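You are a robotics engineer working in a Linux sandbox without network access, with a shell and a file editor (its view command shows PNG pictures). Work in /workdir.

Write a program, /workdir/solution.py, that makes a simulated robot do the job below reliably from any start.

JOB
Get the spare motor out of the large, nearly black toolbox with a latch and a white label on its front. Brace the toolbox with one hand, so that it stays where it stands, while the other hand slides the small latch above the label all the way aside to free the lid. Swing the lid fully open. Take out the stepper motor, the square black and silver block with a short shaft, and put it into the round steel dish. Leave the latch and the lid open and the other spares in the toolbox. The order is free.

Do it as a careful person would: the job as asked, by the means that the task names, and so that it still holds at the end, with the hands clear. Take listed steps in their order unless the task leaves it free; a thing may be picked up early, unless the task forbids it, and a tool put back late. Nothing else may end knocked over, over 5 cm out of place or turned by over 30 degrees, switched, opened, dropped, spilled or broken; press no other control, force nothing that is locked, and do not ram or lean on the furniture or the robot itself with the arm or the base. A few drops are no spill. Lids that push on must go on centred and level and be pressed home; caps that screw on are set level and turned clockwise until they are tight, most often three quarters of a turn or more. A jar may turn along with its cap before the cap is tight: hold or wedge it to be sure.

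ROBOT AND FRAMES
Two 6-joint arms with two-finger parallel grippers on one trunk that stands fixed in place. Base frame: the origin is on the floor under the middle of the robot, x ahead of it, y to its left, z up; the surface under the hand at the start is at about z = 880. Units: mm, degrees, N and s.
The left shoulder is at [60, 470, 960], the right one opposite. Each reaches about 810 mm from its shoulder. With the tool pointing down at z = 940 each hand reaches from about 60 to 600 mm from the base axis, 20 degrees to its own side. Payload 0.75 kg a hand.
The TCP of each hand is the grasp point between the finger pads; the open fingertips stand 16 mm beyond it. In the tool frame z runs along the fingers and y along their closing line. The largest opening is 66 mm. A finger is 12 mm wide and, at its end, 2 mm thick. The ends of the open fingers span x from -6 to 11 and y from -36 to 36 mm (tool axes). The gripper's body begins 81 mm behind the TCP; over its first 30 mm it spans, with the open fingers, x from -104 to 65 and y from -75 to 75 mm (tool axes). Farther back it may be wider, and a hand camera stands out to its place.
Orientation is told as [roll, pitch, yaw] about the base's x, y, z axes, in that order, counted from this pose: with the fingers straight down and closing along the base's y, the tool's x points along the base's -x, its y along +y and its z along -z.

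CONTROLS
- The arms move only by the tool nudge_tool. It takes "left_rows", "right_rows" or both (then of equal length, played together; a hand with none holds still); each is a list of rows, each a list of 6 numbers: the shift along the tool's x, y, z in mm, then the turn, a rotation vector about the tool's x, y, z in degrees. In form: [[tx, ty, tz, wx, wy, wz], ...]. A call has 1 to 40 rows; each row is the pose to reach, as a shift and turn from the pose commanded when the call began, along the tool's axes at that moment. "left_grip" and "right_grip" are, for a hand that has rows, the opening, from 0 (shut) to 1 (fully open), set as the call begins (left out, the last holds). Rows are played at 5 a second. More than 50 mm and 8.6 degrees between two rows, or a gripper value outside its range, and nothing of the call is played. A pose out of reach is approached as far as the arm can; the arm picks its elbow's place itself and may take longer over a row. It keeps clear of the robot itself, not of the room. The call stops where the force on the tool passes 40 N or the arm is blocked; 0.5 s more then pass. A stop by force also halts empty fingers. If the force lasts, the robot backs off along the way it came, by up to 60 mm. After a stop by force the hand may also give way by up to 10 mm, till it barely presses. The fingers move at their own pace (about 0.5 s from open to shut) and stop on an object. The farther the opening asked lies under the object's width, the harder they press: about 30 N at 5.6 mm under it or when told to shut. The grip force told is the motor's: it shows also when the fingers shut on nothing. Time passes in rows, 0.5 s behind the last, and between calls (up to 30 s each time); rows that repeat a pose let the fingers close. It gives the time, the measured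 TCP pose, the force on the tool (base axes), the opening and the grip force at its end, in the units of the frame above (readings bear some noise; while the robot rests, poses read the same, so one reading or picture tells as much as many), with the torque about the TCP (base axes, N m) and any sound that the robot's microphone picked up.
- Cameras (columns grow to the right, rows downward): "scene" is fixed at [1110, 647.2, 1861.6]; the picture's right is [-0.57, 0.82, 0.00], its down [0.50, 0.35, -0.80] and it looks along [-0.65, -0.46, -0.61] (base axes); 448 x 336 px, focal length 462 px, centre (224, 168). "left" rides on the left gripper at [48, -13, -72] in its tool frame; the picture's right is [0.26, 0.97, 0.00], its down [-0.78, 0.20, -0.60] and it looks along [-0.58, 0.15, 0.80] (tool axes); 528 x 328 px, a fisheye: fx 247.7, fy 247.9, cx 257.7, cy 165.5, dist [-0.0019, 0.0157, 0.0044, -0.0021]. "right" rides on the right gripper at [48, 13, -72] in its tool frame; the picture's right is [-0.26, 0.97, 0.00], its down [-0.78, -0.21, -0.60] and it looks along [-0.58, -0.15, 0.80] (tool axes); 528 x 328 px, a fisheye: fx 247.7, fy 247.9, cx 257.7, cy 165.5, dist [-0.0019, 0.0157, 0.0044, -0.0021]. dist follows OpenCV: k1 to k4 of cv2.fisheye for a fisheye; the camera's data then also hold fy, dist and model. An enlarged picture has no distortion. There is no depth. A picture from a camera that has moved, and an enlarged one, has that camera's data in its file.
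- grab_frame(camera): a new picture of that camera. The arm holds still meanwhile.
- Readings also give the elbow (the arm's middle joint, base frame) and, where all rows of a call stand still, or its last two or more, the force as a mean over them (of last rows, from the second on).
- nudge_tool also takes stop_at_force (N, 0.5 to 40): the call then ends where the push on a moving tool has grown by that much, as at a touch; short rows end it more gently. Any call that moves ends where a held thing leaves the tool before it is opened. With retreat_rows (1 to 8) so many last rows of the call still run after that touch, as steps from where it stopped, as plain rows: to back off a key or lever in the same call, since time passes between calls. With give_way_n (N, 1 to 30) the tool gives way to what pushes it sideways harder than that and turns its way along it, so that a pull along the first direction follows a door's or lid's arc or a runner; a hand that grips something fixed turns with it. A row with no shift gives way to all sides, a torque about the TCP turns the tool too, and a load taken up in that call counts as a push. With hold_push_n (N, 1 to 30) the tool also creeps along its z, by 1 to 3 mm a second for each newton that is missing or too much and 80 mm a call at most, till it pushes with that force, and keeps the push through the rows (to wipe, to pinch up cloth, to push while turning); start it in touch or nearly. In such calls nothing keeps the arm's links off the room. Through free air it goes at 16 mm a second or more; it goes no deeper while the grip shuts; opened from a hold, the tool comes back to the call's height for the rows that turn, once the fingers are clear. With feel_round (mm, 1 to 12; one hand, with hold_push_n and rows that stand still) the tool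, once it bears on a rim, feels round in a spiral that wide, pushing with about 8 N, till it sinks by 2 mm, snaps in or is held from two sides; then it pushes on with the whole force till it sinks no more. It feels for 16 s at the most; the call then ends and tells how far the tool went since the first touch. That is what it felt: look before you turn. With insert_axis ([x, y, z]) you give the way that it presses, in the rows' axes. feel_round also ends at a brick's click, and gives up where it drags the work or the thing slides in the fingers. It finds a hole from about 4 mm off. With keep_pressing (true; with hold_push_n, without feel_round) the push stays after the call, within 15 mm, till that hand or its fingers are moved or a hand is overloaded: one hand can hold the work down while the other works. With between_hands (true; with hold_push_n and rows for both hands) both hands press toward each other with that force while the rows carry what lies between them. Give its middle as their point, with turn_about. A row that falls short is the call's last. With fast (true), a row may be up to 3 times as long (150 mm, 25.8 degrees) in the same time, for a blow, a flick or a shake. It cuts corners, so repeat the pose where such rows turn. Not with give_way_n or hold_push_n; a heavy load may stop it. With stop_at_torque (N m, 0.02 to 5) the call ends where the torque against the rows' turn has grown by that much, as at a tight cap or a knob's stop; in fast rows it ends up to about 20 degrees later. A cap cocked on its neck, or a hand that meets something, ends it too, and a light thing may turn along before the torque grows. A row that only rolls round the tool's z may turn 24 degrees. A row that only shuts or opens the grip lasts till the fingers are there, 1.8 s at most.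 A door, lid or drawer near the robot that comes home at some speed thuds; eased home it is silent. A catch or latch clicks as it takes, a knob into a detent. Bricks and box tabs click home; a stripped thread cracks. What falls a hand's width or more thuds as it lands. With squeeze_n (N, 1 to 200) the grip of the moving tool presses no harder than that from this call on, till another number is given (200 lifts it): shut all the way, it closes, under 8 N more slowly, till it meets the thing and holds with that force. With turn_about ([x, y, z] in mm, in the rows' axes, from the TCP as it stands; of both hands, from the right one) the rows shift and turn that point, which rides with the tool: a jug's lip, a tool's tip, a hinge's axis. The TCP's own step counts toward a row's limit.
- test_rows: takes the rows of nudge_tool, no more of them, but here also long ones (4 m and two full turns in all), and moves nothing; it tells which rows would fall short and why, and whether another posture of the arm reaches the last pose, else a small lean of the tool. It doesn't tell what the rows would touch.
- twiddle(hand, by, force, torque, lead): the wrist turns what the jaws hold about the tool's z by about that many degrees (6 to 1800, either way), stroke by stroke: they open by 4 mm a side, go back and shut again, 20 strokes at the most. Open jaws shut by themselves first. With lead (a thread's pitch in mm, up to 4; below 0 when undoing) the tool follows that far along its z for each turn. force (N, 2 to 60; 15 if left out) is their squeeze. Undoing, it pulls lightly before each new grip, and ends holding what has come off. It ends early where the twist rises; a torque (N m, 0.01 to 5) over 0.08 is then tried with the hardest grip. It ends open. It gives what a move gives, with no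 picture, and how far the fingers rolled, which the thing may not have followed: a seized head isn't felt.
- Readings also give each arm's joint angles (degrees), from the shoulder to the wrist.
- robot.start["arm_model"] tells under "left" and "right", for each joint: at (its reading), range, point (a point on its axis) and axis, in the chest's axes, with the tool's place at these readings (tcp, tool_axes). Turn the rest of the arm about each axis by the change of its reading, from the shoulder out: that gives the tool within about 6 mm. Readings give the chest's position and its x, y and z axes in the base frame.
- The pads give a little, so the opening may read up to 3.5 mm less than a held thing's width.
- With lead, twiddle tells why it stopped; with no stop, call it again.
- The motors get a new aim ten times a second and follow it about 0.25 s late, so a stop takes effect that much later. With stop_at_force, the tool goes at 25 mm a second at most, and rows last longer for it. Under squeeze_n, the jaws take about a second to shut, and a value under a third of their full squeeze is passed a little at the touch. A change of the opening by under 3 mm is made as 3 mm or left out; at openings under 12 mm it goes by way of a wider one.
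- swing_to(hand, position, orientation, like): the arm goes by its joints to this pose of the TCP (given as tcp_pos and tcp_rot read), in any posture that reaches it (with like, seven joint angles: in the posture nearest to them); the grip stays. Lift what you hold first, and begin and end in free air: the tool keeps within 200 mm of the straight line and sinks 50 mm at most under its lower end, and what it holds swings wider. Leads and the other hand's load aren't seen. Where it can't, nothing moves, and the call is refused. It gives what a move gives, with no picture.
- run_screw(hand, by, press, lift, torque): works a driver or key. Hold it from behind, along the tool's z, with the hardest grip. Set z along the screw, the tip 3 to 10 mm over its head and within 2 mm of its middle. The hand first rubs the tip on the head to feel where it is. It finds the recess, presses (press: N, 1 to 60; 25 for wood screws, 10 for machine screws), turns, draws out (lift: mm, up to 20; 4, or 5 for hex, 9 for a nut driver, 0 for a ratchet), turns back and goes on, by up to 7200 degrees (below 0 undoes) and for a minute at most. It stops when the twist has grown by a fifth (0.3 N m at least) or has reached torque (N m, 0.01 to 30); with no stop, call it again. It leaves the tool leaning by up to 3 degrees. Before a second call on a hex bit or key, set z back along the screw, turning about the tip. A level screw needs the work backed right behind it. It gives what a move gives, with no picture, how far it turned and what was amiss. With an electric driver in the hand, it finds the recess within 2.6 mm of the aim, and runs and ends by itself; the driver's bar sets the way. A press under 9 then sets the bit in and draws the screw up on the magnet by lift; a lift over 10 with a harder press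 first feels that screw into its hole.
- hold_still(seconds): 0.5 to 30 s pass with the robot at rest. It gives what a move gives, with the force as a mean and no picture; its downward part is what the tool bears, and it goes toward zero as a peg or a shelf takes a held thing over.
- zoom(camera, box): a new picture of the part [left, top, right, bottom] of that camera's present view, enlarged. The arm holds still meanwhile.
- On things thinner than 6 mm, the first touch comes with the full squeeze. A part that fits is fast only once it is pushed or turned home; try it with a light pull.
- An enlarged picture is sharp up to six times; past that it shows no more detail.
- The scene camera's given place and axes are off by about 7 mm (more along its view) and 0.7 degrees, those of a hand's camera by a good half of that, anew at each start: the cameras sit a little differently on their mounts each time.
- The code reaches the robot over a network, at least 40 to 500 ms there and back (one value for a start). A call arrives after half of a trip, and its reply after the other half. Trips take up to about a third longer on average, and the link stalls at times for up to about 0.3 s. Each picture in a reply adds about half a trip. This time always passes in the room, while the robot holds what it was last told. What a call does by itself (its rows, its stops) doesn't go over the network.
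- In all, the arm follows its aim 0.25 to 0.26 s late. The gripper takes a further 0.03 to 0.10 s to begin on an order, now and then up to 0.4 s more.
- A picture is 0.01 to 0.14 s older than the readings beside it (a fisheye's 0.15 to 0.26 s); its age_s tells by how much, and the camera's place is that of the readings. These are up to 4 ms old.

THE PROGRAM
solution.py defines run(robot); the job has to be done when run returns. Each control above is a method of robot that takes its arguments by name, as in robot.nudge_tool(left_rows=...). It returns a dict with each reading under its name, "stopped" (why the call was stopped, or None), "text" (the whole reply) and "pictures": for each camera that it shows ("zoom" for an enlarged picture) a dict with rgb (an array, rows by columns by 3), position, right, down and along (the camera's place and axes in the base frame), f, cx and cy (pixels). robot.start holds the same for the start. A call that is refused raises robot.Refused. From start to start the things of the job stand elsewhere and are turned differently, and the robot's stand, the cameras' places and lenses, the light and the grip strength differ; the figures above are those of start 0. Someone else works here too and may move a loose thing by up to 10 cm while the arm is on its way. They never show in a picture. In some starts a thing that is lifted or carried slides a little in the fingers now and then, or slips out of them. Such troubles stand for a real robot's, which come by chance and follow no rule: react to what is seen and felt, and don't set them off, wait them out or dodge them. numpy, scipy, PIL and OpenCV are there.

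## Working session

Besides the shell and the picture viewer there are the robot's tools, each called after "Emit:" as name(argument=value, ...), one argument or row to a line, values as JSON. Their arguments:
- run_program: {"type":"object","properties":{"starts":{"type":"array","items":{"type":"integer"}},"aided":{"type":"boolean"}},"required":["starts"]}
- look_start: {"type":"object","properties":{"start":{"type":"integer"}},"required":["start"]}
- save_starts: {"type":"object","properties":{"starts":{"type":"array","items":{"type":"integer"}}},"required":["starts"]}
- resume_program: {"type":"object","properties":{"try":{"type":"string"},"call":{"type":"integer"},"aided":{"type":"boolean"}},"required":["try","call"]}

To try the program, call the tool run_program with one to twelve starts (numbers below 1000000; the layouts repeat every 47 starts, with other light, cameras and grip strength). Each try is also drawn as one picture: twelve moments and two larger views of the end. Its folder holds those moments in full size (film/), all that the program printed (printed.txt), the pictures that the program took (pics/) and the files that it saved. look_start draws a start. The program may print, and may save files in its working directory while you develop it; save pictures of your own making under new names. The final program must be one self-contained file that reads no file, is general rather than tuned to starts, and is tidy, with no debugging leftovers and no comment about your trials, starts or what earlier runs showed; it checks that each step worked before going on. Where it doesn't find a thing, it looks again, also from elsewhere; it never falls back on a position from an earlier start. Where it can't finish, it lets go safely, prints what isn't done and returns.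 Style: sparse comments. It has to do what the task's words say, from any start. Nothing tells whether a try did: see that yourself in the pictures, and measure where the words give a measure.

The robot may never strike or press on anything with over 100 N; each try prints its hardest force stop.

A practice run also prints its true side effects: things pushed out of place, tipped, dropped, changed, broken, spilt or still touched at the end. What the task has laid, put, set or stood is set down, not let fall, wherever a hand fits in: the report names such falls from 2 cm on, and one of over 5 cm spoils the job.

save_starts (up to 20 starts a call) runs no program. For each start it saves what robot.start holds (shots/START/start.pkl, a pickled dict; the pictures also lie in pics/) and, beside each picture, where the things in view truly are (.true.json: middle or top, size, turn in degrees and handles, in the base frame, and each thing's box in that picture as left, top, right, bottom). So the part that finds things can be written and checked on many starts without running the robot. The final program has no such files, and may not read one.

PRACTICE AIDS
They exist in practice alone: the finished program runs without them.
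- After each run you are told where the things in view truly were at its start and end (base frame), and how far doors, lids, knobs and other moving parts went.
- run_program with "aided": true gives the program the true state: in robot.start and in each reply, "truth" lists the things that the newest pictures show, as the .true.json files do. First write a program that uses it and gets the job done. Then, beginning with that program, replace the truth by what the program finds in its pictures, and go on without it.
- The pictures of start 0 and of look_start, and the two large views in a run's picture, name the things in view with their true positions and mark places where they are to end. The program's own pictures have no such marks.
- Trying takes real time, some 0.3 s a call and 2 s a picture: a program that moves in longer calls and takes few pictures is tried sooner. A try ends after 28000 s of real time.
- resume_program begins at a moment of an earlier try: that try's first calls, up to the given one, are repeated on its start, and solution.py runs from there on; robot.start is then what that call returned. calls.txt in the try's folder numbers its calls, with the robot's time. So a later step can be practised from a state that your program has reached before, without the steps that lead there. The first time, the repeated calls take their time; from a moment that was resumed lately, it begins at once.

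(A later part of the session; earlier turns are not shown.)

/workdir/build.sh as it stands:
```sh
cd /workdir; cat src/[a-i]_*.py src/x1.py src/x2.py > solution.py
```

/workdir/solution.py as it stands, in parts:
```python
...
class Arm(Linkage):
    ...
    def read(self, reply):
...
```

```bash
cd /workdir; sh build.sh; python -c "exec(open('solution.py').read())"; cat ls.sh
```

```text
# latch summary: ls.sh run starts...
r=$1;shift
for s in $*; do awk -v s=$s '/^latch/{printf "\n%s %s ", s, $0} /  outline/&&!l{printf "q%s ", $2} /   latch /{f=substr($5,2)+0; if(f>m)m=f; n++} /   bear/{printf "p%s ", $2} /  offset/{printf "| n%d F%.0f o%s %s,%s,%s %s ", n,m,$2,$4,$5,$6,$7; m=0;n=0} /== lid/{l=1} /Setback/&&!l{printf "SB "}' runs/${r}_start$s/out.txt | sed 's/brace//;s/latch//;s/  */ /g;s/\. / /g'; done; echo
```

Emit:
run_program(
  starts=[118,119,124,125,126,127,128,129,130,131,132,133],
  aided=true,
)

```text
start 118: the program ran to its end; ended at 405 s after 201 calls; force stops 0; side effects: none; picture: runs/037_start118/film.png
truly, at the start (base frame, mm): spares case middle [409.0, -138.0, 924.0], turned -136.0 degrees; spares case latch middle [359.0, -87.0, 965.0], slid to 0.0 (shut 0.0, open 26.0); spares case lid middle [410.0, -140.0, 977.0], turned to -0.0 degrees (shut 0.0, open 96.0); steel parts dish middle [404.0, 358.0, 901.0], turned -14.0 degrees; frame corner screw middle [570.0, 357.0, 902.0], turned to -0.0 degrees (shut 0.0, open 1440.0); glass wash jar middle [590.0, 570.0, 925.0], turned -90.0 degrees; frame corner middle [601.0, 335.0, 889.0], turned -90.0 degrees
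truly, at the end (base frame, mm): spares case middle [408.0, -140.0, 924.0], turned -136.0 degrees; spares case latch middle [340.0, -107.0, 965.0], slid to 26.0 (shut 0.0, open 26.0); spares case lid middle [468.0, -201.0, 1034.0], turned to 96.0 degrees (shut 0.0, open 96.0); stepper motor middle [406.0, 361.0, 923.0], turned 96.0 degrees; steel parts dish middle [404.0, 358.0, 901.0], turned -14.0 degrees; frame corner screw middle [570.0, 357.0, 902.0], turned to -0.0 degrees (shut 0.0, open 1440.0); glass wash jar middle [590.0, 570.0, 925.0], turned -90.0 degrees; frame corner middle [601.0, 335.0, 889.0], turned -90.0 degrees
truly, parts that move: spares case latch slides from 0 (shut) to 26 (open) mm: 0 at the start, 0 to 26 on the way, 26 at the end; spares case lid turns from 0 (shut) to 96 (open) degrees: -0 at the start, -0 to 96 on the way, 96 at the end; frame corner screw turns from 0 (shut) to 1440 (open) degrees: -0 at the start, -0 to -0 on the way, -0 at the end; printer door turns from 0 (shut) to 100 (open) degrees: 57.1 at the start, 57.1 to 57.1 on the way, 57.1 at the end; side camera turns from -40 (shut) to 40 (open) degrees: -0 at the start, -0 to -0 on the way, -0 at the end; printer menu dial turns from 0 (shut) to 240 (open) degrees: 0 at the start, 0 to 0 on the way, 0 at the end; filament dryer dial turns from 0 (shut) to 180 (open) degrees: 0 at the start, 0 to 0 on the way, 0 at the end; top bench drawer unit drawer slides from 0 (shut) to 455 (open) mm: 0 at the start, 0 to 0 on the way, 0 at the end
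Setback: stopped in row 5 (right hand): the held thing left |Done: the toolbox is open and the motor is in the dish.

start 119: the program ran to its end; ended at 258 s after 140 calls; force stops 1, the hardest at 40 N; side effects: none; picture: runs/037_start119/film.png
truly, at the start (base frame, mm): spares case middle [441.0, -85.0, 924.0], turned 10.0 degrees; spares case latch middle [453.0, -155.0, 965.0], slid to 0.0 (shut 0.0, open 26.0); spares case lid middle [440.0, -82.0, 977.0], turned to -0.0 degrees (shut 0.0, open 96.0); steel parts dish middle [340.0, 123.0, 901.0], turned -9.0 degrees; glass wash jar middle [540.0, 570.0, 925.0], turned -90.0 degrees
truly, at the end (base frame, mm): spares case middle [441.0, -81.0, 924.0], turned 10.0 degrees; spares case lid middle [426.0, 2.0, 1034.0], turned to 95.0 degrees (shut 0.0, open 96.0); stepper motor middle [334.0, 124.0, 923.0], turned -68.0 degrees; steel parts dish middle [340.0, 123.0, 901.0], turned -9.0 degrees; frame corner screw middle [520.0, 269.0, 902.0], turned to -0.0 degrees (shut 0.0, open 1440.0); frame corner middle [551.0, 247.0, 889.0], turned -90.0 degrees; glass wash jar middle [540.0, 570.0, 925.0], turned -90.0 degrees; blue test cube middle [722.0, 48.0, 890.0], turned -90.0 degrees
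truly, parts that move: spares case latch slides from 0 (shut) to 26 (open) mm: 0 at the start, 0 to 26 on the way, 26 at the end; spares case lid turns from 0 (shut) to 96 (open) degrees: -0 at the start, -0 to 95 on the way, 95 at the end; frame corner screw turns from 0 (shut) to 1440 (open) degrees: -0 at the start, -0 to -0 on the way, -0 at the end; printer door turns from 0 (shut) to 100 (open) degrees: 57.1 at the start, 57.1 to 57.1 on the way, 57.1 at the end; printer menu dial turns from 0 (shut) to 240 (open) degrees: 0 at the start, 0 to 0 on the way, 0 at the end; side camera turns from -40 (shut) to 40 (open) degrees: -0 at the start, -0 to -0 on the way, -0 at the end
Setback: the right hand finds no free way|Setback: the right hand finds no free way|Setback: the right hand finds no free way|Setback: the right hand finds no free way|Setback: the right hand finds no free way|Setback: the right hand finds no free way|Setback: the right hand finds no free way|Not done: the motor is not in the dish

start 124: the program ran to its end; ended at 252 s after 129 calls; force stops 0; side effects: none; picture: runs/037_start124/film.png
truly, at the start (base frame, mm): spares case middle [369.0, -143.0, 924.0], turned -95.0 degrees; spares case latch middle [299.0, -137.0, 965.0], slid to 0.0 (shut 0.0, open 26.0); spares case lid middle [372.0, -143.0, 977.0], turned to -0.0 degrees (shut 0.0, open 96.0); steel parts dish middle [434.0, 95.0, 901.0], turned 31.0 degrees; glass wash jar middle [590.0, 520.0, 925.0], turned -90.0 degrees; frame corner screw middle [570.0, 245.0, 902.0], turned to 0.0 degrees (shut 0.0, open 1440.0)
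truly, at the end (base frame, mm): spares case middle [372.0, -142.0, 924.0], turned -95.0 degrees; spares case latch middle [300.0, -162.0, 965.0], slid to 26.0 (shut 0.0, open 26.0); spares case lid middle [458.0, -149.0, 1034.0], turned to 96.0 degrees (shut 0.0, open 96.0); stepper motor middle [443.0, 95.0, 923.0], turned -147.0 degrees; steel parts dish middle [434.0, 95.0, 901.0], turned 31.0 degrees; glass wash jar middle [590.0, 520.0, 925.0], turned -90.0 degrees; frame corner screw middle [570.0, 245.0, 902.0], turned to 0.0 degrees (shut 0.0, open 1440.0)
truly, parts that move: spares case latch slides from 0 (shut) to 26 (open) mm: 0 at the start, 0 to 26 on the way, 26 at the end; spares case lid turns from 0 (shut) to 96 (open) degrees: -0 at the start, -0 to 96 on the way, 96 at the end; frame corner screw turns from 0 (shut) to 1440 (open) degrees: 0 at the start, 0 to 0 on the way, 0 at the end
Done: the toolbox is open and the motor is in the dish.

start 125: the program ran to its end; ended at 464 s after 202 calls; force stops 0; side effects: none; picture: runs/037_start125/film.png
truly, at the start (base frame, mm): spares case middle [509.0, -139.0, 924.0], turned -34.0 degrees; spares case latch middle [470.0, -198.0, 965.0], slid to 0.0 (shut 0.0, open 26.0); spares case lid middle [510.0, -137.0, 977.0], turned to -0.0 degrees (shut 0.0, open 96.0); steel parts dish middle [343.0, 151.0, 901.0], turned -91.0 degrees; frame corner screw middle [481.0, 322.0, 902.0], turned to -0.0 degrees (shut 0.0, open 1440.0); frame corner middle [512.0, 300.0, 889.0], turned -90.0 degrees; glass wash jar middle [590.0, 470.0, 925.0], turned -90.0 degrees; wire brush middle [590.0, 690.0, 900.0], turned -87.0 degrees
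truly, at the end (base frame, mm): spares case middle [512.0, -135.0, 924.0], turned -33.0 degrees; spares case latch middle [496.0, -209.0, 965.0], slid to 26.0 (shut 0.0, open 26.0); spares case lid middle [559.0, -63.0, 1034.0], turned to 96.0 degrees (shut 0.0, open 96.0); stepper motor middle [340.0, 146.0, 923.0], turned -16.0 degrees; steel parts dish middle [343.0, 151.0, 901.0], turned -91.0 degrees; frame corner middle [512.0, 300.0, 889.0], turned -90.0 degrees; glass wash jar middle [590.0, 470.0, 925.0], turned -90.0 degrees; wire brush middle [590.0, 690.0, 900.0], turned -87.0 degrees
truly, parts that move: spares case latch slides from 0 (shut) to 26 (open) mm: 0 at the start, 0 to 26 on the way, 26 at the end; spares case lid turns from 0 (shut) to 96 (open) degrees: -0 at the start, -0 to 96 on the way, 96 at the end; frame corner screw turns from 0 (shut) to 1440 (open) degrees: -0 at the start, -0 to -0 on the way, -0 at the end; printer door turns from 0 (shut) to 100 (open) degrees: 57.1 at the start, 57.1 to 57.1 on the way, 57.1 at the end; printer menu dial turns from 0 (shut) to 240 (open) degrees: 0 at the start, 0 to 0 on the way, 0 at the end
Setback: the motor is not in the fingers|Done: the toolbox is open and the motor is in the dish.

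start 126: the program ran to its end; ended at 284 s after 167 calls; force stops 0; side effects: none; picture: runs/037_start126/film.png
truly, at the start (base frame, mm): spares case middle [492.0, -154.0, 924.0], turned -28.0 degrees; spares case latch middle [459.0, -217.0, 965.0], slid to 0.0 (shut 0.0, open 26.0); spares case lid middle [493.0, -152.0, 977.0], turned to -0.0 degrees (shut 0.0, open 96.0); steel parts dish middle [361.0, 178.0, 901.0], turned 15.0 degrees; glass wash jar middle [540.0, 570.0, 925.0], turned -90.0 degrees; frame corner screw middle [520.0, 325.0, 902.0], turned to -0.0 degrees (shut 0.0, open 1440.0); frame corner middle [551.0, 303.0, 889.0], turned -90.0 degrees
truly, at the end (base frame, mm): spares case middle [495.0, -147.0, 924.0], turned -27.0 degrees; spares case lid middle [534.0, -71.0, 1034.0], turned to 96.0 degrees (shut 0.0, open 96.0); stepper motor middle [362.0, 189.0, 923.0], turned -42.0 degrees; steel parts dish middle [361.0, 178.0, 901.0], turned 15.0 degrees; glass wash jar middle [540.0, 570.0, 925.0], turned -90.0 degrees; frame corner middle [551.0, 303.0, 889.0], turned -90.0 degrees
truly, parts that move: spares case latch slides from 0 (shut) to 26 (open) mm: 0 at the start, 0 to 26 on the way, 26 at the end; spares case lid turns from 0 (shut) to 96 (open) degrees: -0 at the start, -0 to 96 on the way, 96 at the end; frame corner screw turns from 0 (shut) to 1440 (open) degrees: -0 at the start, -0 to -0 on the way, -0 at the end; printer door turns from 0 (shut) to 100 (open) degrees: 57.1 at the start, 57.1 to 57.1 on the way, 57.1 at the end; printer menu dial turns from 0 (shut) to 240 (open) degrees: 0 at the start, 0 to 0 on the way, 0 at the end; side camera turns from -40 (shut) to 40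 (open) degrees: -0 at the start, -0 to -0 on the way, -0 at the end
Done: the toolbox is open and the motor is in the dish.

start 127: the program ran to its end; ended at 253 s after 138 calls; force stops 0; side effects: none; picture: runs/037_start127/film.png
truly, at the start (base frame, mm): spares case middle [512.0, -172.0, 924.0], turned -53.0 degrees; spares case latch middle [455.0, -215.0, 965.0], slid to 0.0 (shut 0.0, open 26.0); spares case lid middle [514.0, -171.0, 977.0], turned to -0.0 degrees (shut 0.0, open 96.0); steel parts dish middle [305.0, 126.0, 901.0], turned 59.0 degrees; glass wash jar middle [540.0, 520.0, 925.0], turned -90.0 degrees; frame corner screw middle [520.0, 314.0, 902.0], turned to -0.0 degrees (shut 0.0, open 1440.0); frame corner middle [551.0, 292.0, 889.0], turned -90.0 degrees; wire brush middle [540.0, 740.0, 900.0], turned -87.0 degrees
truly, at the end (base frame, mm): spares case middle [515.0, -170.0, 924.0], turned -52.0 degrees; spares case lid middle [582.0, -118.0, 1034.0], turned to 95.1 degrees (shut 0.0, open 96.0); stepper motor middle [300.0, 126.0, 923.0], turned -107.0 degrees; steel parts dish middle [305.0, 126.0, 901.0], turned 59.0 degrees; glass wash jar middle [540.0, 520.0, 925.0], turned -90.0 degrees; frame corner screw middle [520.0, 314.0, 902.0], turned to -0.0 degrees (shut 0.0, open 1440.0); frame corner middle [551.0, 292.0, 889.0], turned -90.0 degrees; wire brush middle [540.0, 740.0, 900.0], turned -87.0 degrees; empty spool middle [655.0, 585.0, 903.0], turned -82.0 degrees
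truly, parts that move: spares case latch slides from 0 (shut) to 26 (open) mm: 0 at the start, 0 to 26 on the way, 26 at the end; spares case lid turns from 0 (shut) to 96 (open) degrees: -0 at the start, -0 to 95.1 on the way, 95.1 at the end; frame corner screw turns from 0 (shut) to 1440 (open) degrees: -0 at the start, -0 to -0 on the way, -0 at the end; printer door turns from 0 (shut) to 100 (open) degrees: 57.1 at the start, 57.1 to 57.1 on the way, 57.1 at the end; printer menu dial turns from 0 (shut) to 240 (open) degrees: 0 at the start, 0 to 0 on the way, 0 at the end; side camera turns from -40 (shut) to 40 (open) degrees: -0 at the start, -0 to -0 on the way, -0 at the end
Done: the toolbox is open and the motor is in the dish.

start 128: the program ran to its end; ended at 290 s after 177 calls; force stops 0; side effects: none; picture: runs/037_start128/film.png
truly, at the start (base frame, mm): spares case middle [510.0, -55.0, 924.0], turned -121.0 degrees; spares case latch middle [449.0, -19.0, 965.0], slid to 0.0 (shut 0.0, open 26.0); spares case lid middle [512.0, -56.0, 977.0], turned to -0.0 degrees (shut 0.0, open 96.0); steel parts dish middle [453.0, 342.0, 901.0], turned 154.0 degrees; glass wash jar middle [540.0, 520.0, 925.0], turned -90.0 degrees; wire brush middle [540.0, 740.0, 900.0], turned -87.0 degrees; frame corner middle [647.0, 350.0, 889.0], turned -90.0 degrees
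truly, at the end (base frame, mm): spares case middle [512.0, -60.0, 924.0], turned -119.0 degrees; spares case latch middle [438.0, -48.0, 965.0], slid to 26.0 (shut 0.0, open 26.0); spares case lid middle [587.0, -102.0, 1034.0], turned to 96.0 degrees (shut 0.0, open 96.0); stepper motor middle [451.0, 345.0, 923.0], turned 163.0 degrees; steel parts dish middle [453.0, 342.0, 901.0], turned 154.0 degrees; glass wash jar middle [540.0, 520.0, 925.0], turned -90.0 degrees; frame corner screw middle [616.0, 372.0, 902.0], turned to -0.0 degrees (shut 0.0, open 1440.0); wire brush middle [540.0, 740.0, 900.0], turned -87.0 degrees; frame corner middle [647.0, 350.0, 889.0], turned -90.0 degrees
truly, parts that move: spares case latch slides from 0 (shut) to 26 (open) mm: 0 at the start, 0 to 26 on the way, 26 at the end; spares case lid turns from 0 (shut) to 96 (open) degrees: -0 at the start, -0 to 96 on the way, 96 at the end; frame corner screw turns from 0 (shut) to 1440 (open) degrees: -0 at the start, -0 to -0 on the way, -0 at the end; left belt tension knob turns from 0 (shut) to 180 (open) degrees: 180 at the start, 180 to 180 on the way, 180 at the end; side camera turns from -40 (shut) to 40 (open) degrees: -0 at the start, -0 to -0 on the way, -0 at the end; printer door turns from 0 (shut) to 100 (open) degrees: 57.1 at the start, 57.1 to 57.1 on the way, 57.1 at the end; filament dryer dial turns from 0 (shut) to 180 (open) degrees: 0 at the start, 0 to 0 on the way, 0 at the end; filament dryer lid turns from 0 (shut) to 105 (open) degrees: -0 at the start, -0 to -0 on the way, -0 at the end
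Done: the toolbox is open and the motor is in the dish.

start 129: the program ran to its end; ended at 348 s after 169 calls; force stops 0; side effects: none; picture: runs/037_start129/film.png
truly, at the start (base frame, mm): spares case middle [412.0, -11.0, 924.0], turned -69.0 degrees; spares case latch middle [346.0, -37.0, 965.0], slid to 0.0 (shut 0.0, open 26.0); spares case lid middle [414.0, -10.0, 977.0], turned to -0.0 degrees (shut 0.0, open 96.0); steel parts dish middle [356.0, 235.0, 901.0], turned 31.0 degrees
truly, at the end (base frame, mm): spares case middle [412.0, -11.0, 924.0], turned -68.0 degrees; spares case latch middle [356.0, -61.0, 965.0], slid to 26.0 (shut 0.0, open 26.0); spares case lid middle [492.0, 21.0, 1034.0], turned to 96.0 degrees (shut 0.0, open 96.0); stepper motor middle [360.0, 235.0, 923.0], turned 33.0 degrees; steel parts dish middle [356.0, 235.0, 901.0], turned 31.0 degrees; frame corner middle [555.0, 400.0, 889.0], turned -90.0 degrees; glass wash jar middle [590.0, 570.0, 925.0], turned -90.0 degrees
truly, parts that move: spares case latch slides from 0 (shut) to 26 (open) mm: 0 at the start, 0 to 26 on the way, 26 at the end; spares case lid turns from 0 (shut) to 96 (open) degrees: -0 at the start, -0 to 96 on the way, 96 at the end; frame corner screw turns from 0 (shut) to 1440 (open) degrees: -0 at the start, -0 to -0 on the way, -0 at the end
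Setback: did not find the toolbox's label|Setback: did not find the toolbox's label|Setback: did not find the toolbox's label|Done: the toolbox is open and the motor is in the dish.

start 130: the program ran to its end; ended at 323 s after 182 calls; force stops 0; side effects: none; picture: runs/037_start130/film.png
truly, at the start (base frame, mm): spares case middle [388.0, -154.0, 924.0], turned -81.0 degrees; spares case latch middle [318.0, -165.0, 965.0], slid to 0.0 (shut 0.0, open 26.0); spares case lid middle [390.0, -153.0, 977.0], turned to -0.0 degrees (shut 0.0, open 96.0); steel parts dish middle [357.0, 197.0, 901.0], turned -106.0 degrees; glass wash jar middle [540.0, 520.0, 925.0], turned -90.0 degrees; wire brush middle [540.0, 740.0, 900.0], turned -87.0 degrees
truly, at the end (base frame, mm): spares case middle [395.0, -155.0, 924.0], turned -81.0 degrees; spares case latch middle [329.0, -192.0, 965.0], slid to 26.0 (shut 0.0, open 26.0); spares case lid middle [479.0, -141.0, 1034.0], turned to 96.0 degrees (shut 0.0, open 96.0); stepper motor middle [370.0, 206.0, 923.0], turned -147.0 degrees; steel parts dish middle [357.0, 197.0, 901.0], turned -106.0 degrees; glass wash jar middle [540.0, 520.0, 925.0], turned -90.0 degrees; wire brush middle [540.0, 740.0, 900.0], turned -87.0 degrees; small blower housing middle [369.0, -128.0, 888.0], turned -89.0 degrees; frame corner screw middle [520.0, 172.0, 902.0], turned to 0.0 degrees (shut 0.0, open 1440.0)
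truly, parts that move: spares case latch slides from 0 (shut) to 26 (open) mm: 0 at the start, 0 to 26 on the way, 26 at the end; spares case lid turns from 0 (shut) to 96 (open) degrees: -0 at the start, -0 to 96 on the way, 96 at the end; frame corner screw turns from 0 (shut) to 1440 (open) degrees: 0 at the start, 0 to 0 on the way, 0 at the end; printer door turns from 0 (shut) to 100 (open) degrees: 57.1 at the start, 57.1 to 57.1 on the way, 57.1 at the end; side camera turns from -40 (shut) to 40 (open) degrees: -0 at the start, -0 to -0 on the way, -0 at the end; filament dryer dial turns from 0 (shut) to 180 (open) degrees: 0 at the start, 0 to 0 on the way, 0 at the end
Setback: the motor is not where it was|Done: the toolbox is open and the motor is in the dish.

start 131: the program ran to its end; ended at 520 s after 249 calls; force stops 0; side effects: stepper motor was let fall 4 cm into its place; picture: runs/037_start131/film.png
truly, at the start (base frame, mm): spares case middle [445.0, -52.0, 924.0], turned -53.0 degrees; spares case latch middle [389.0, -95.0, 965.0], slid to 0.0 (shut 0.0, open 26.0); spares case lid middle [447.0, -51.0, 977.0], turned to -0.0 degrees (shut 0.0, open 96.0); steel parts dish middle [427.0, 349.0, 901.0], turned -13.0 degrees; glass wash jar middle [540.0, 520.0, 925.0], turned -90.0 degrees; wire brush middle [540.0, 740.0, 900.0], turned -87.0 degrees
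truly, at the end (base frame, mm): spares case middle [454.0, -57.0, 924.0], turned -50.0 degrees; spares case latch middle [417.0, -123.0, 965.0], slid to 26.0 (shut 0.0, open 26.0); spares case lid middle [520.0, -2.0, 1034.0], turned to 96.0 degrees (shut 0.0, open 96.0); stepper motor middle [381.0, 372.0, 919.0], turned -28.0 degrees; steel parts dish middle [427.0, 349.0, 901.0], turned -13.0 degrees; glass wash jar middle [540.0, 520.0, 925.0], turned -90.0 degrees; wire brush middle [540.0, 740.0, 900.0], turned -87.0 degrees
truly, parts that move: spares case latch slides from 0 (shut) to 26 (open) mm: 0 at the start, 0 to 26 on the way, 26 at the end; spares case lid turns from 0 (shut) to 96 (open) degrees: -0 at the start, -0 to 96 on the way, 96 at the end; frame corner screw turns from 0 (shut) to 1440 (open) degrees: -0 at the start, -0 to -0 on the way, -0 at the end; printer door turns from 0 (shut) to 100 (open) degrees: 57.1 at the start, 57.1 to 57.1 on the way, 57.1 at the end; filament dryer dial turns from 0 (shut) to 180 (open) degrees: 0 at the start, 0 to 0 on the way, 0 at the end; filament dryer lid turns from 0 (shut) to 105 (open) degrees: -0 at the start, -0 to -0 on the way, -0 at the end
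Setback: the motor is not in the fingers|Setback: did not find the motor|Setback: did not find the motor|Setback: found no way to take the motor|Setback: found no way to take the motor|Setback: did not find the motor|Setback: did not find the motor|Not done: the motor is not in the dish

start 132: the program ran to its end; ended at 454 s after 266 calls; force stops 2, the hardest at 40 N; side effects: spares case was pushed out of place; picture: runs/037_start132/film.png
truly, at the start (base frame, mm): spares case middle [561.0, 20.0, 924.0], turned 30.0 degrees; spares case lid middle [560.0, 22.0, 977.0], turned to -0.0 degrees (shut 0.0, open 96.0); steel parts dish middle [298.0, 104.0, 901.0], turned -8.0 degrees; glass wash jar middle [540.0, 470.0, 925.0], turned -90.0 degrees; frame corner middle [506.0, 300.0, 889.0], turned -90.0 degrees; wire brush middle [540.0, 690.0, 900.0], turned -87.0 degrees; empty spool middle [655.0, 535.0, 903.0], turned -82.0 degrees
truly, at the end (base frame, mm): spares case middle [572.0, 73.0, 924.0], turned 52.0 degrees; spares case lid middle [570.0, 74.0, 977.0], turned to -0.0 degrees (shut 0.0, open 96.0); steel parts dish middle [298.0, 104.0, 901.0], turned -8.0 degrees; glass wash jar middle [540.0, 470.0, 925.0], turned -90.0 degrees; frame corner middle [506.0, 300.0, 889.0], turned -90.0 degrees; wire brush middle [540.0, 690.0, 900.0], turned -87.0 degrees; empty spool middle [655.0, 535.0, 903.0], turned -82.0 degrees
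truly, parts that move: spares case lid turns from 0 (shut) to 96 (open) degrees: -0 at the start, -0 to -0 on the way, -0 at the end; spares case latch slides from 0 (shut) to 26 (open) mm: 0 at the start, 0 to 21.3 on the way, 21.3 at the end; frame corner screw turns from 0 (shut) to 1440 (open) degrees: 0 at the start, 0 to 0 on the way, 0 at the end; printer menu dial turns from 0 (shut) to 240 (open) degrees: 0 at the start, 0 to 0 on the way, 0 at the end; left belt tension knob turns from 0 (shut) to 180 (open) degrees: 180 at the start, 180 to 180 on the way, 180 at the end; printer door turns from 0 (shut) to 100 (open) degrees: 57.1 at the start, 57.1 to 57.1 on the way, 57.1 at the end; side camera turns from -40 (shut) to 40 (open) degrees: -0 at the start, -0 to -0 on the way, -0 at the end; filament dryer dial turns from 0 (shut) to 180 (open) degrees: 0 at the start, 0 to 0 on the way, 0 at the end
Setback: the latch is not all the way aside|Setback: the label is not where it was|Setback: found no way to the latch with the toolbox braced|Setback: found no way to the latch with the toolbox braced|Setback: found no way to the latch with the toolbox braced|Setback: found no way to the latch with the toolbox braced|Setback: found no way to the latch with the toolbox braced|Not done: the latch is not aside; the lid is not fully open; the motor is not in the dish

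start 133: the program ran to its end; ended at 414 s after 194 calls; force stops 0; side effects: none; picture: runs/037_start133/film.png
truly, at the start (base frame, mm): spares case middle [423.0, 47.0, 924.0], turned 180.0 degrees; spares case latch middle [424.0, 118.0, 965.0], slid to 0.0 (shut 0.0, open 26.0); spares case lid middle [424.0, 44.0, 977.0], turned to -0.0 degrees (shut 0.0, open 96.0); steel parts dish middle [332.0, 311.0, 901.0], turned -142.0 degrees
truly, at the end (base frame, mm): spares case middle [422.0, 44.0, 924.0], turned -179.0 degrees; spares case latch middle [395.0, 114.0, 965.0], slid to 26.0 (shut 0.0, open 26.0); spares case lid middle [423.0, -42.0, 1034.0], turned to 96.0 degrees (shut 0.0, open 96.0); stepper motor middle [335.0, 307.0, 923.0], turned 92.0 degrees; steel parts dish middle [332.0, 311.0, 901.0], turned -142.0 degrees; frame corner screw middle [520.0, 372.0, 902.0], turned to -0.0 degrees (shut 0.0, open 1440.0); glass wash jar middle [540.0, 570.0, 925.0], turned -90.0 degrees; frame corner middle [551.0, 350.0, 889.0], turned -90.0 degrees; wire brush middle [540.0, 790.0, 900.0], turned -87.0 degrees
truly, parts that move: spares case latch slides from 0 (shut) to 26 (open) mm: 0 at the start, 0 to 26 on the way, 26 at the end; spares case lid turns from 0 (shut) to 96 (open) degrees: -0 at the start, -0 to 96 on the way, 96 at the end; frame corner screw turns from 0 (shut) to 1440 (open) degrees: -0 at the start, -0 to -0 on the way, -0 at the end; filament dryer dial turns from 0 (shut) to 180 (open) degrees: 0 at the start, 0 to 0 on the way, 0 at the end; printer door turns from 0 (shut) to 100 (open) degrees: 57.1 at the start, 57.1 to 57.1 on the way, 57.1 at the end; left belt tension knob turns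 from 0 (shut) to 180 (open) degrees: 180 at the start, 180 to 180 on the way, 180 at the end
Setback: the toolbox is not where it was|Setback: the toolbox is not where it was|Setback: the toolbox is not where it was|Setback: the toolbox is not where it was|Done: the toolbox is open and the motor is in the dish.
```

```bash
cd /workdir; f(){ echo "#### $1"; grep -v "   latch \|sight\|dish [rl]\|^calib\|  label\|anchor\|^plan\|^== " runs/037_start$1/out.txt | cut -c1-150; }; f 118 | sed -n '/^pick/,$p'; f 119 | sed -n '/^pick/,$p' | head -14;  f 131 | sed -n '/^pick/,$p' | head -50
```

```text
pick right 22.0 (56, 70, 0) 8.1
  outline 0.6
  motor 0.94 False [-82.7 -21.9  40.6] 6
  shift [ 0.6 -0.2 -1.6] 0.0
  motor 0.95 False [-83.4 -19.   38.2] 6
  shift [-2.   1.4  0.8] -0.0
  at grasp [ 1.2 -2.   3. ]
  width 4.2
REPLY right stopped in row 5 (right hand): the held thing left the tool; the commanded pose is now the measured one None 0.0 [8.3 6.1 4.8]
Setback: stopped in row 5 (right hand): the held thing left the tool; the commanded pose is now the measured one
SURVEY box [ 419. -138.] -133 dish [393. 368.] lid 96.0
  outline 0.75
  motor 0.98 False [-77.3  -6.   40.4] -5
  body 0.75 [-77.1  -5.   39. ]
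pick right 22.0 (34, 65, 0) 8.4
  outline 0.7
  motor 0.97 False [-77.2  -4.7  40. ] -4
  shift [-0.3  0.2 -1. ] 0.1
  motor 0.97 False [-77.   -1.4  38.2] -4
  shift [-2.5  2.6  0.8] 0.0
  at grasp [0.2 0.4 0.4]
  width 4.1
put (38, 65, 0) [339.  69. 937.]
  down [ 1.8 -0.  -0.5] 4.2
  motor 0.98 False [ -98.6 -199.3   36.2] -6
pick left 58.0 (131, 90, 180) 11.0
  motor 0.98 False [ -96.7 -199.    34.3] -7
  shift [1.2 1.6 1.7] 0.3
  motor 0.98 False [ -96.5 -201.5   36.2] -6
  shift [ 3.1  0.1 -0.2] 0.2
  at grasp [0.5 0.8 0.5]
  width 34.3
  dish 0.81 [17. -4. -0.]
put (8, 90, 180) [407. 364. 918.]
  down [2.  0.5 4.9] 34.3
  dish 0.89 [-1.  8. -5.]
  motor 0.98 False [-368.  -355.3   52.9] -38
Done: the toolbox is open and the motor is in the dish.
pick right 16.0 (132, 74, 21) 5.7
  outline 0.56
  motor 0.98 False [-84.1 -16.4  36.6] 5
  shift [ 1.8 -4.1  2.4] 1.1
  motor 0.98 False [-84.2 -21.3  37.9] 5
  shift [0.9 0.7 1.1] 0.5
  at grasp [-0.2 -0.1 -0.3]
  width 4.4
  dish 0.78 [ 8. 18. -9.]
put (41, 60, 0) [320. 119. 952.]
  down [-0.3  1.5  4.4] 4.2
Setback: the right hand finds no free way
Setback: the right hand finds no free way
Setback: the right hand finds no free way
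pick left 22.0 (-45, 80, 0) 3.4
  outline 0.73
  motor 0.75 False [-83.2 -21.3  37.9] 6
  shift [1.1 1.4 1.1] -1.0
  motor 0.77 False [-83.7 -19.5  39.7] 5
  shift [ 0.  -0.1 -0.7] 0.2
  at grasp [-0.5  0.6  2.1]
  width 4.2
  dish 0.87 [-14. -10.  -1.]
put (-18, 80, 0) [416. 352. 948.]
Setback: the motor is not in the fingers
REPLY left stopped in row 1 (left hand): the held thing left the tool; the commanded pose is now the measured one None 0.0 [ 0.2 -0.7 -1.4]
SURVEY box [454. -54.] -49 dish [432. 363.] lid 96.0
  dish 0.8 [-3. -3. -9.]
  motor 0.53 False [-402.9  288.6   35.4] -43
  motor 0.37 False [-182.   389.1   37.1] -44
  motor 0.34 False [-374.   431.4   37.5] 18
  motor 0.58 False [-376.7  220.5   40.6] 31
  motor 0.41 True [-401.7   29.7   14.4] -42
  motor 0.48 False [-132.   262.2   34.5] -45
Setback: did not find the motor
SURVEY box [455. -53.] -49 dish [431. 363.] lid 96.0
  dish 0.81 [-1. -2. -9.]
  motor 0.55 True [-375.8  229.7   30.4] 13
  motor 0.37 False [-182.6  388.    36.9] -44
  motor 0.55 True [-364.2  252.5   29. ] 20
  motor 0.55 True [-375.1  215.7   26.4] 18
  motor 0.37 False [-340.9  179.    50. ] -14
  motor 0.42 False [-142.5  265.5   36.5] -44
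Setback: did not find the motor
SURVEY box [450. -54.] -49 dish [428. 361.] lid 96.0
  dish 0.83 [ -0.  -1. -11.]
  motor 0.71 True [-334.5  248.2   24.8] 20
Setback: found no way to take the motor
SURVEY box [450. -54.] -49 dish [431. 364.] lid 96.0
  dish 0.74 [ -5.  -6. -15.]
  motor 0.85 True [-375.5  231.1   23.1] 20
Setback: found no way to take the motor
SURVEY box [450. -55.] -49 dish [435. 363.] lid 96.0
  dish 0.79 [-5. -3. -9.]
  motor 0.48 True [-373.5  238.1   30.5] 7
  motor 0.38 False [-180.3  396.8   34.6] -43
  motor 0.3 True [-376.5  219.1   30.6] 10
  motor 0.55 False [-373.8  227.5   42.7] 38
  motor 0.39 True [-449.4   41.6   17.1] -42
  motor 0.37 False [-288.9  203.2   64.1] 25
Setback: did not find the motor
SURVEY box [456. -52.] -49 dish [441. 363.] lid 96.0
  dish 0.76 [-11.  -4.  -8.]
  motor 0.52 True [-375.6  228.    31.4] 12
```

```bash
cd /workdir; sed -n 1,32p runs/037_start129/out.txt | cut -c1-140; echo; grep -B7 -m2 "Setback" runs/037_start133/out.txt | cut -c1-140; echo;  grep -B8 -m1 "Setback" runs/037_start130/out.txt | cut -c1-140; grep -B8 -A12 -m1 "Setback" runs/037_start125/out.txt | grep -v "sight\|dish"| cut -c1-140; sh ls.sh 037 118 119 124 125 126 127 128 129 130 131 132 133
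```

```text
== survey
calib right [-0.3  3.9 -1.9] [1. 1.]
calib left [ 1.1 -0.8  0.3] [0.26 0.92]
calib left [ 0.9 -1.  -0.4] [0.97 0.95]
  sight right [0.78] [77] ([417.0, -7.0, 880.0], 107)
  sight left [0.79] [120] ([429.0, 15.0, 861.0], 113)
  label -0.4 2 lid 0
  dish right 0.78 [372. 234. 890.]
  dish left 0.72 [359. 261. 867.]
plan to get a view 1.0
  outline 0.81
  anchor right [ 8.1  9.  -1.2] [ 0.4 -0.2  3.3] 12 3
  front 0.0
Setback: did not find the toolbox's label
== survey
  sight right [0.78] [76] ([417.0, -7.0, 881.0], 107)
  sight left [0.8] [120] ([429.0, 15.0, 861.0], 114)
  label -0.4 2 lid 0
  dish right 0.79 [373. 234. 890.]
  dish left 0.74 [360. 261. 865.]
plan to get a view 1.1
  outline 0.82
  anchor right [ 8.6 10.7 -1.2] [ 0.3 -0.2  3.3] 14 3
  front 0.0
Setback: did not find the toolbox's label
== survey
  sight right [0.78] [76] ([417.0, -7.0, 881.0], 107)
  sight left [0.79] [120] ([429.0, 15.0, 861.0], 114)
  label -0.4 2 lid 0
  dish right 0.79 [374. 237. 889.]
  dish left 0.74 [360. 261. 866.]
plan to get a view 1.3

  dish left 0.52 [ 798. -328.  888.]
SURVEY box [421.  40.] 180 dish [307. 298.] lid 0
plan to the latch with the toolbox braced 2.2
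== latch
latch left (78, 37, 0) brace [-142.   36.   90.] [-25 -22 105]
  anchor left [ -6.7  -6.8 -11.5] [ 0.3  0.3 -2.1] 15 2
  outline 0.46
Setback: the toolbox is not where it was
--
  dish left 0.58 [808. 221. 860.]
SURVEY box [421.  39.] 180 dish [307. 298.] lid 0
plan to the latch with the toolbox braced 2.2
== latch
latch left (78, 37, 0) brace [-142.   36.   90.] [-25 -22 105]
  anchor left [ -6.4  -7.2 -11.3] [ 0.4  0.3 -2.3] 15 2
  outline 0.43
Setback: the toolbox is not where it was

plan to get a view 1.2
  motor 0.98 False [-237.4  -43.7   27.5] -44
plan to take the motor 1.0
== pick
pick left 22.0 (-149, 90, 0) 41.0
  motor 0.98 False [-236.1  -42.6   30.8] -42
  shift [-3.8  2.1  5.2] -1.9
  motor 0.25 False [-252.7  -69.2   35.4] -13
Setback: the motor is not where it was
== pick
pick left 58.0 (-58, 75, 0) 9.6
  motor 0.94 False [-214.8    7.9   32.9] -24
  shift [ 1.8 -7.6  3.1] -1.0
  motor 0.92 False [-207.6    4.8   36.8] -25
  shift [-2.6 -1.  -0.8] -0.4
  at grasp [-1.4  1.4 -0.9]
  width 0.0
Setback: the motor is not in the fingers
== survey
  label 1.1 2 lid 96.0
== seek
plan to get a view 1.9
  motor 0.98 False [-175.5  -87.    33.8] -18
plan to take the motor 3.6
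== pick

118 left (85, 44, 0) [210 36 90.] [-25 -22 105] q0.8 p28 | n0 F0 o0.0 0,0,0 L0.0 | n19 F14 o26.0 2,1,0 L26.0 
119 right (78, 37, 0) [-55 36 90.] [-50 -22 105] q0.87 p28 | n0 F0 o0.25 -0,-1,0 L0.0 p26 | n23 F11 o26.5 2,3,1 L26.0 q0.84 
124 right (85, 37, 0) [ 16 36 -90.] [-72 -42 105] q0.79 p28 | n0 F0 o0.0 1,1,0 L0.0 | n16 F11 o26.0 -0,2,1 L26.0 
125 right (85, 44, 0) [-9 28 90.] [-72 -42 105] q0.66 p28 | n0 F0 o0.0 0,0,0 L0.0 | n25 F19 o25.75 1,4,2 L26.0 
126 right (85, 37, 0) [-17 28 -90.] [-72 -42 105] q0.84 p28 | n0 F0 o0.0 0,0,0 L0.0 | n19 F17 o26.5 1,4,2 L26.0 
127 right (64, 25, 0) [ 10 28 -90.] [-72 -42 105] q0.7 p28 | n0 F0 o0.0 1,-1,0 L0.0 | n17 F19 o26.0 1,3,1 L26.0 
128 left (85, 37, 0) [197 45 90.] [ 50 -22 105] q0.65 p28 | n0 F0 o0.0 -1,-1,0 L0.0 | n26 F16 o26.0 4,3,1 L26.0 q0.81 SB q0.82 SB q0.82 SB q0.88 
129 right (85, 37, 0) [ 1 66 0.] [-50 -22 105] q0.72 p28 | n0 F0 o-0.25 0,0,1 L0.0 | n15 F12 o26.25 0,0,1 L26.0 q0.93 
130 right (78, 37, 0) [ 3 36 -90.] [-72 -42 105] q0.55 p28 | n0 F0 o0.0 0,0,0 L0.0 | n20 F14 o26.0 4,0,2 L26.0 
131 right (71, 37, 0) [ -7 45 -90.] [-72 -42 105] q0.75 p28 | n0 F0 o0.25 0,0,0 L0.0 | n23 F15 o26.5 12,1,5 L26.0 
132 right (29, 25, 0) [-73 36 -90.] [ 0 -22 105] q0.73 p28 | n0 F0 o1.0 0,0,0 L0.0 p26 | n8 F3 o11.5 0,1,1 L1.5 p24 | n0 F0 o3.0 0,2,1 L1.8 | n25 F9 o19.25 0,4,1 L11.7 | n21 F5 o20.25 1,5,2 L21.3 SB q0.7 
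132 right (29, 25, 0) [-73 36 90.] [ 0 -22 105] q0.81 p28 | n0 F0 o24.0 27,18,6 L21.3 SB q0.86 SB q0.85 SB q0.86 SB q0.92 SB q0.87 SB 
133 left (78, 37, 0) [-142 36 90.] [-25 -22 105] q0.46 SB 
133 left (78, 37, 0) [-142 36 90.] [-25 -22 105] q0.43 SB 
133 left (85, 44, 0) [-142 36 90.] [-25 -22 105] q0.43 SB q0.8 
133 left (85, 44, 0) [-141 36 90.] [-25 -22 105] q0.47 SB q0.87 
133 left (71, 37, 0) [-101 36 90.] [ 72 -42 105] q0.82 p28 | n0 F0 o0.25 -1,-0,-1 L0.0 | n14 F14 o26.0 1,-1,1 L26.0 
```

```bash
cd /workdir; wc -l src/*.py; cat build.sh; cat ed.py
```

```text
  133 src/a_geom.py
  235 src/b_arm.py
  187 src/c_view.py
  155 src/d_hand.py
  195 src/e_things.py
   85 src/f_motor.py
  520 src/g_job.py
  307 src/h_fetch.py
   87 src/i_main.py
   32 src/x1.py
    9 src/x2.py
   28 src/y1.py
   34 src/y2.py
   14 src/y3.py
    9 src/y4.py
 2030 total
cd /workdir; cat src/[a-i]_*.py src/x1.py src/x2.py > solution.py
def sub(f,a,b,n=1):
    s=open(f).read();assert a in s,(f,a);open(f,'w').write(s.replace(a,b) if n==0 else s.replace(a,b,n))
def between(f,a,b,new):
    s=open(f).read();i=s.index(a);k=s.index(b,i) if b else len(s);open(f,'w').write(s[:i]+new+s[k:])
```

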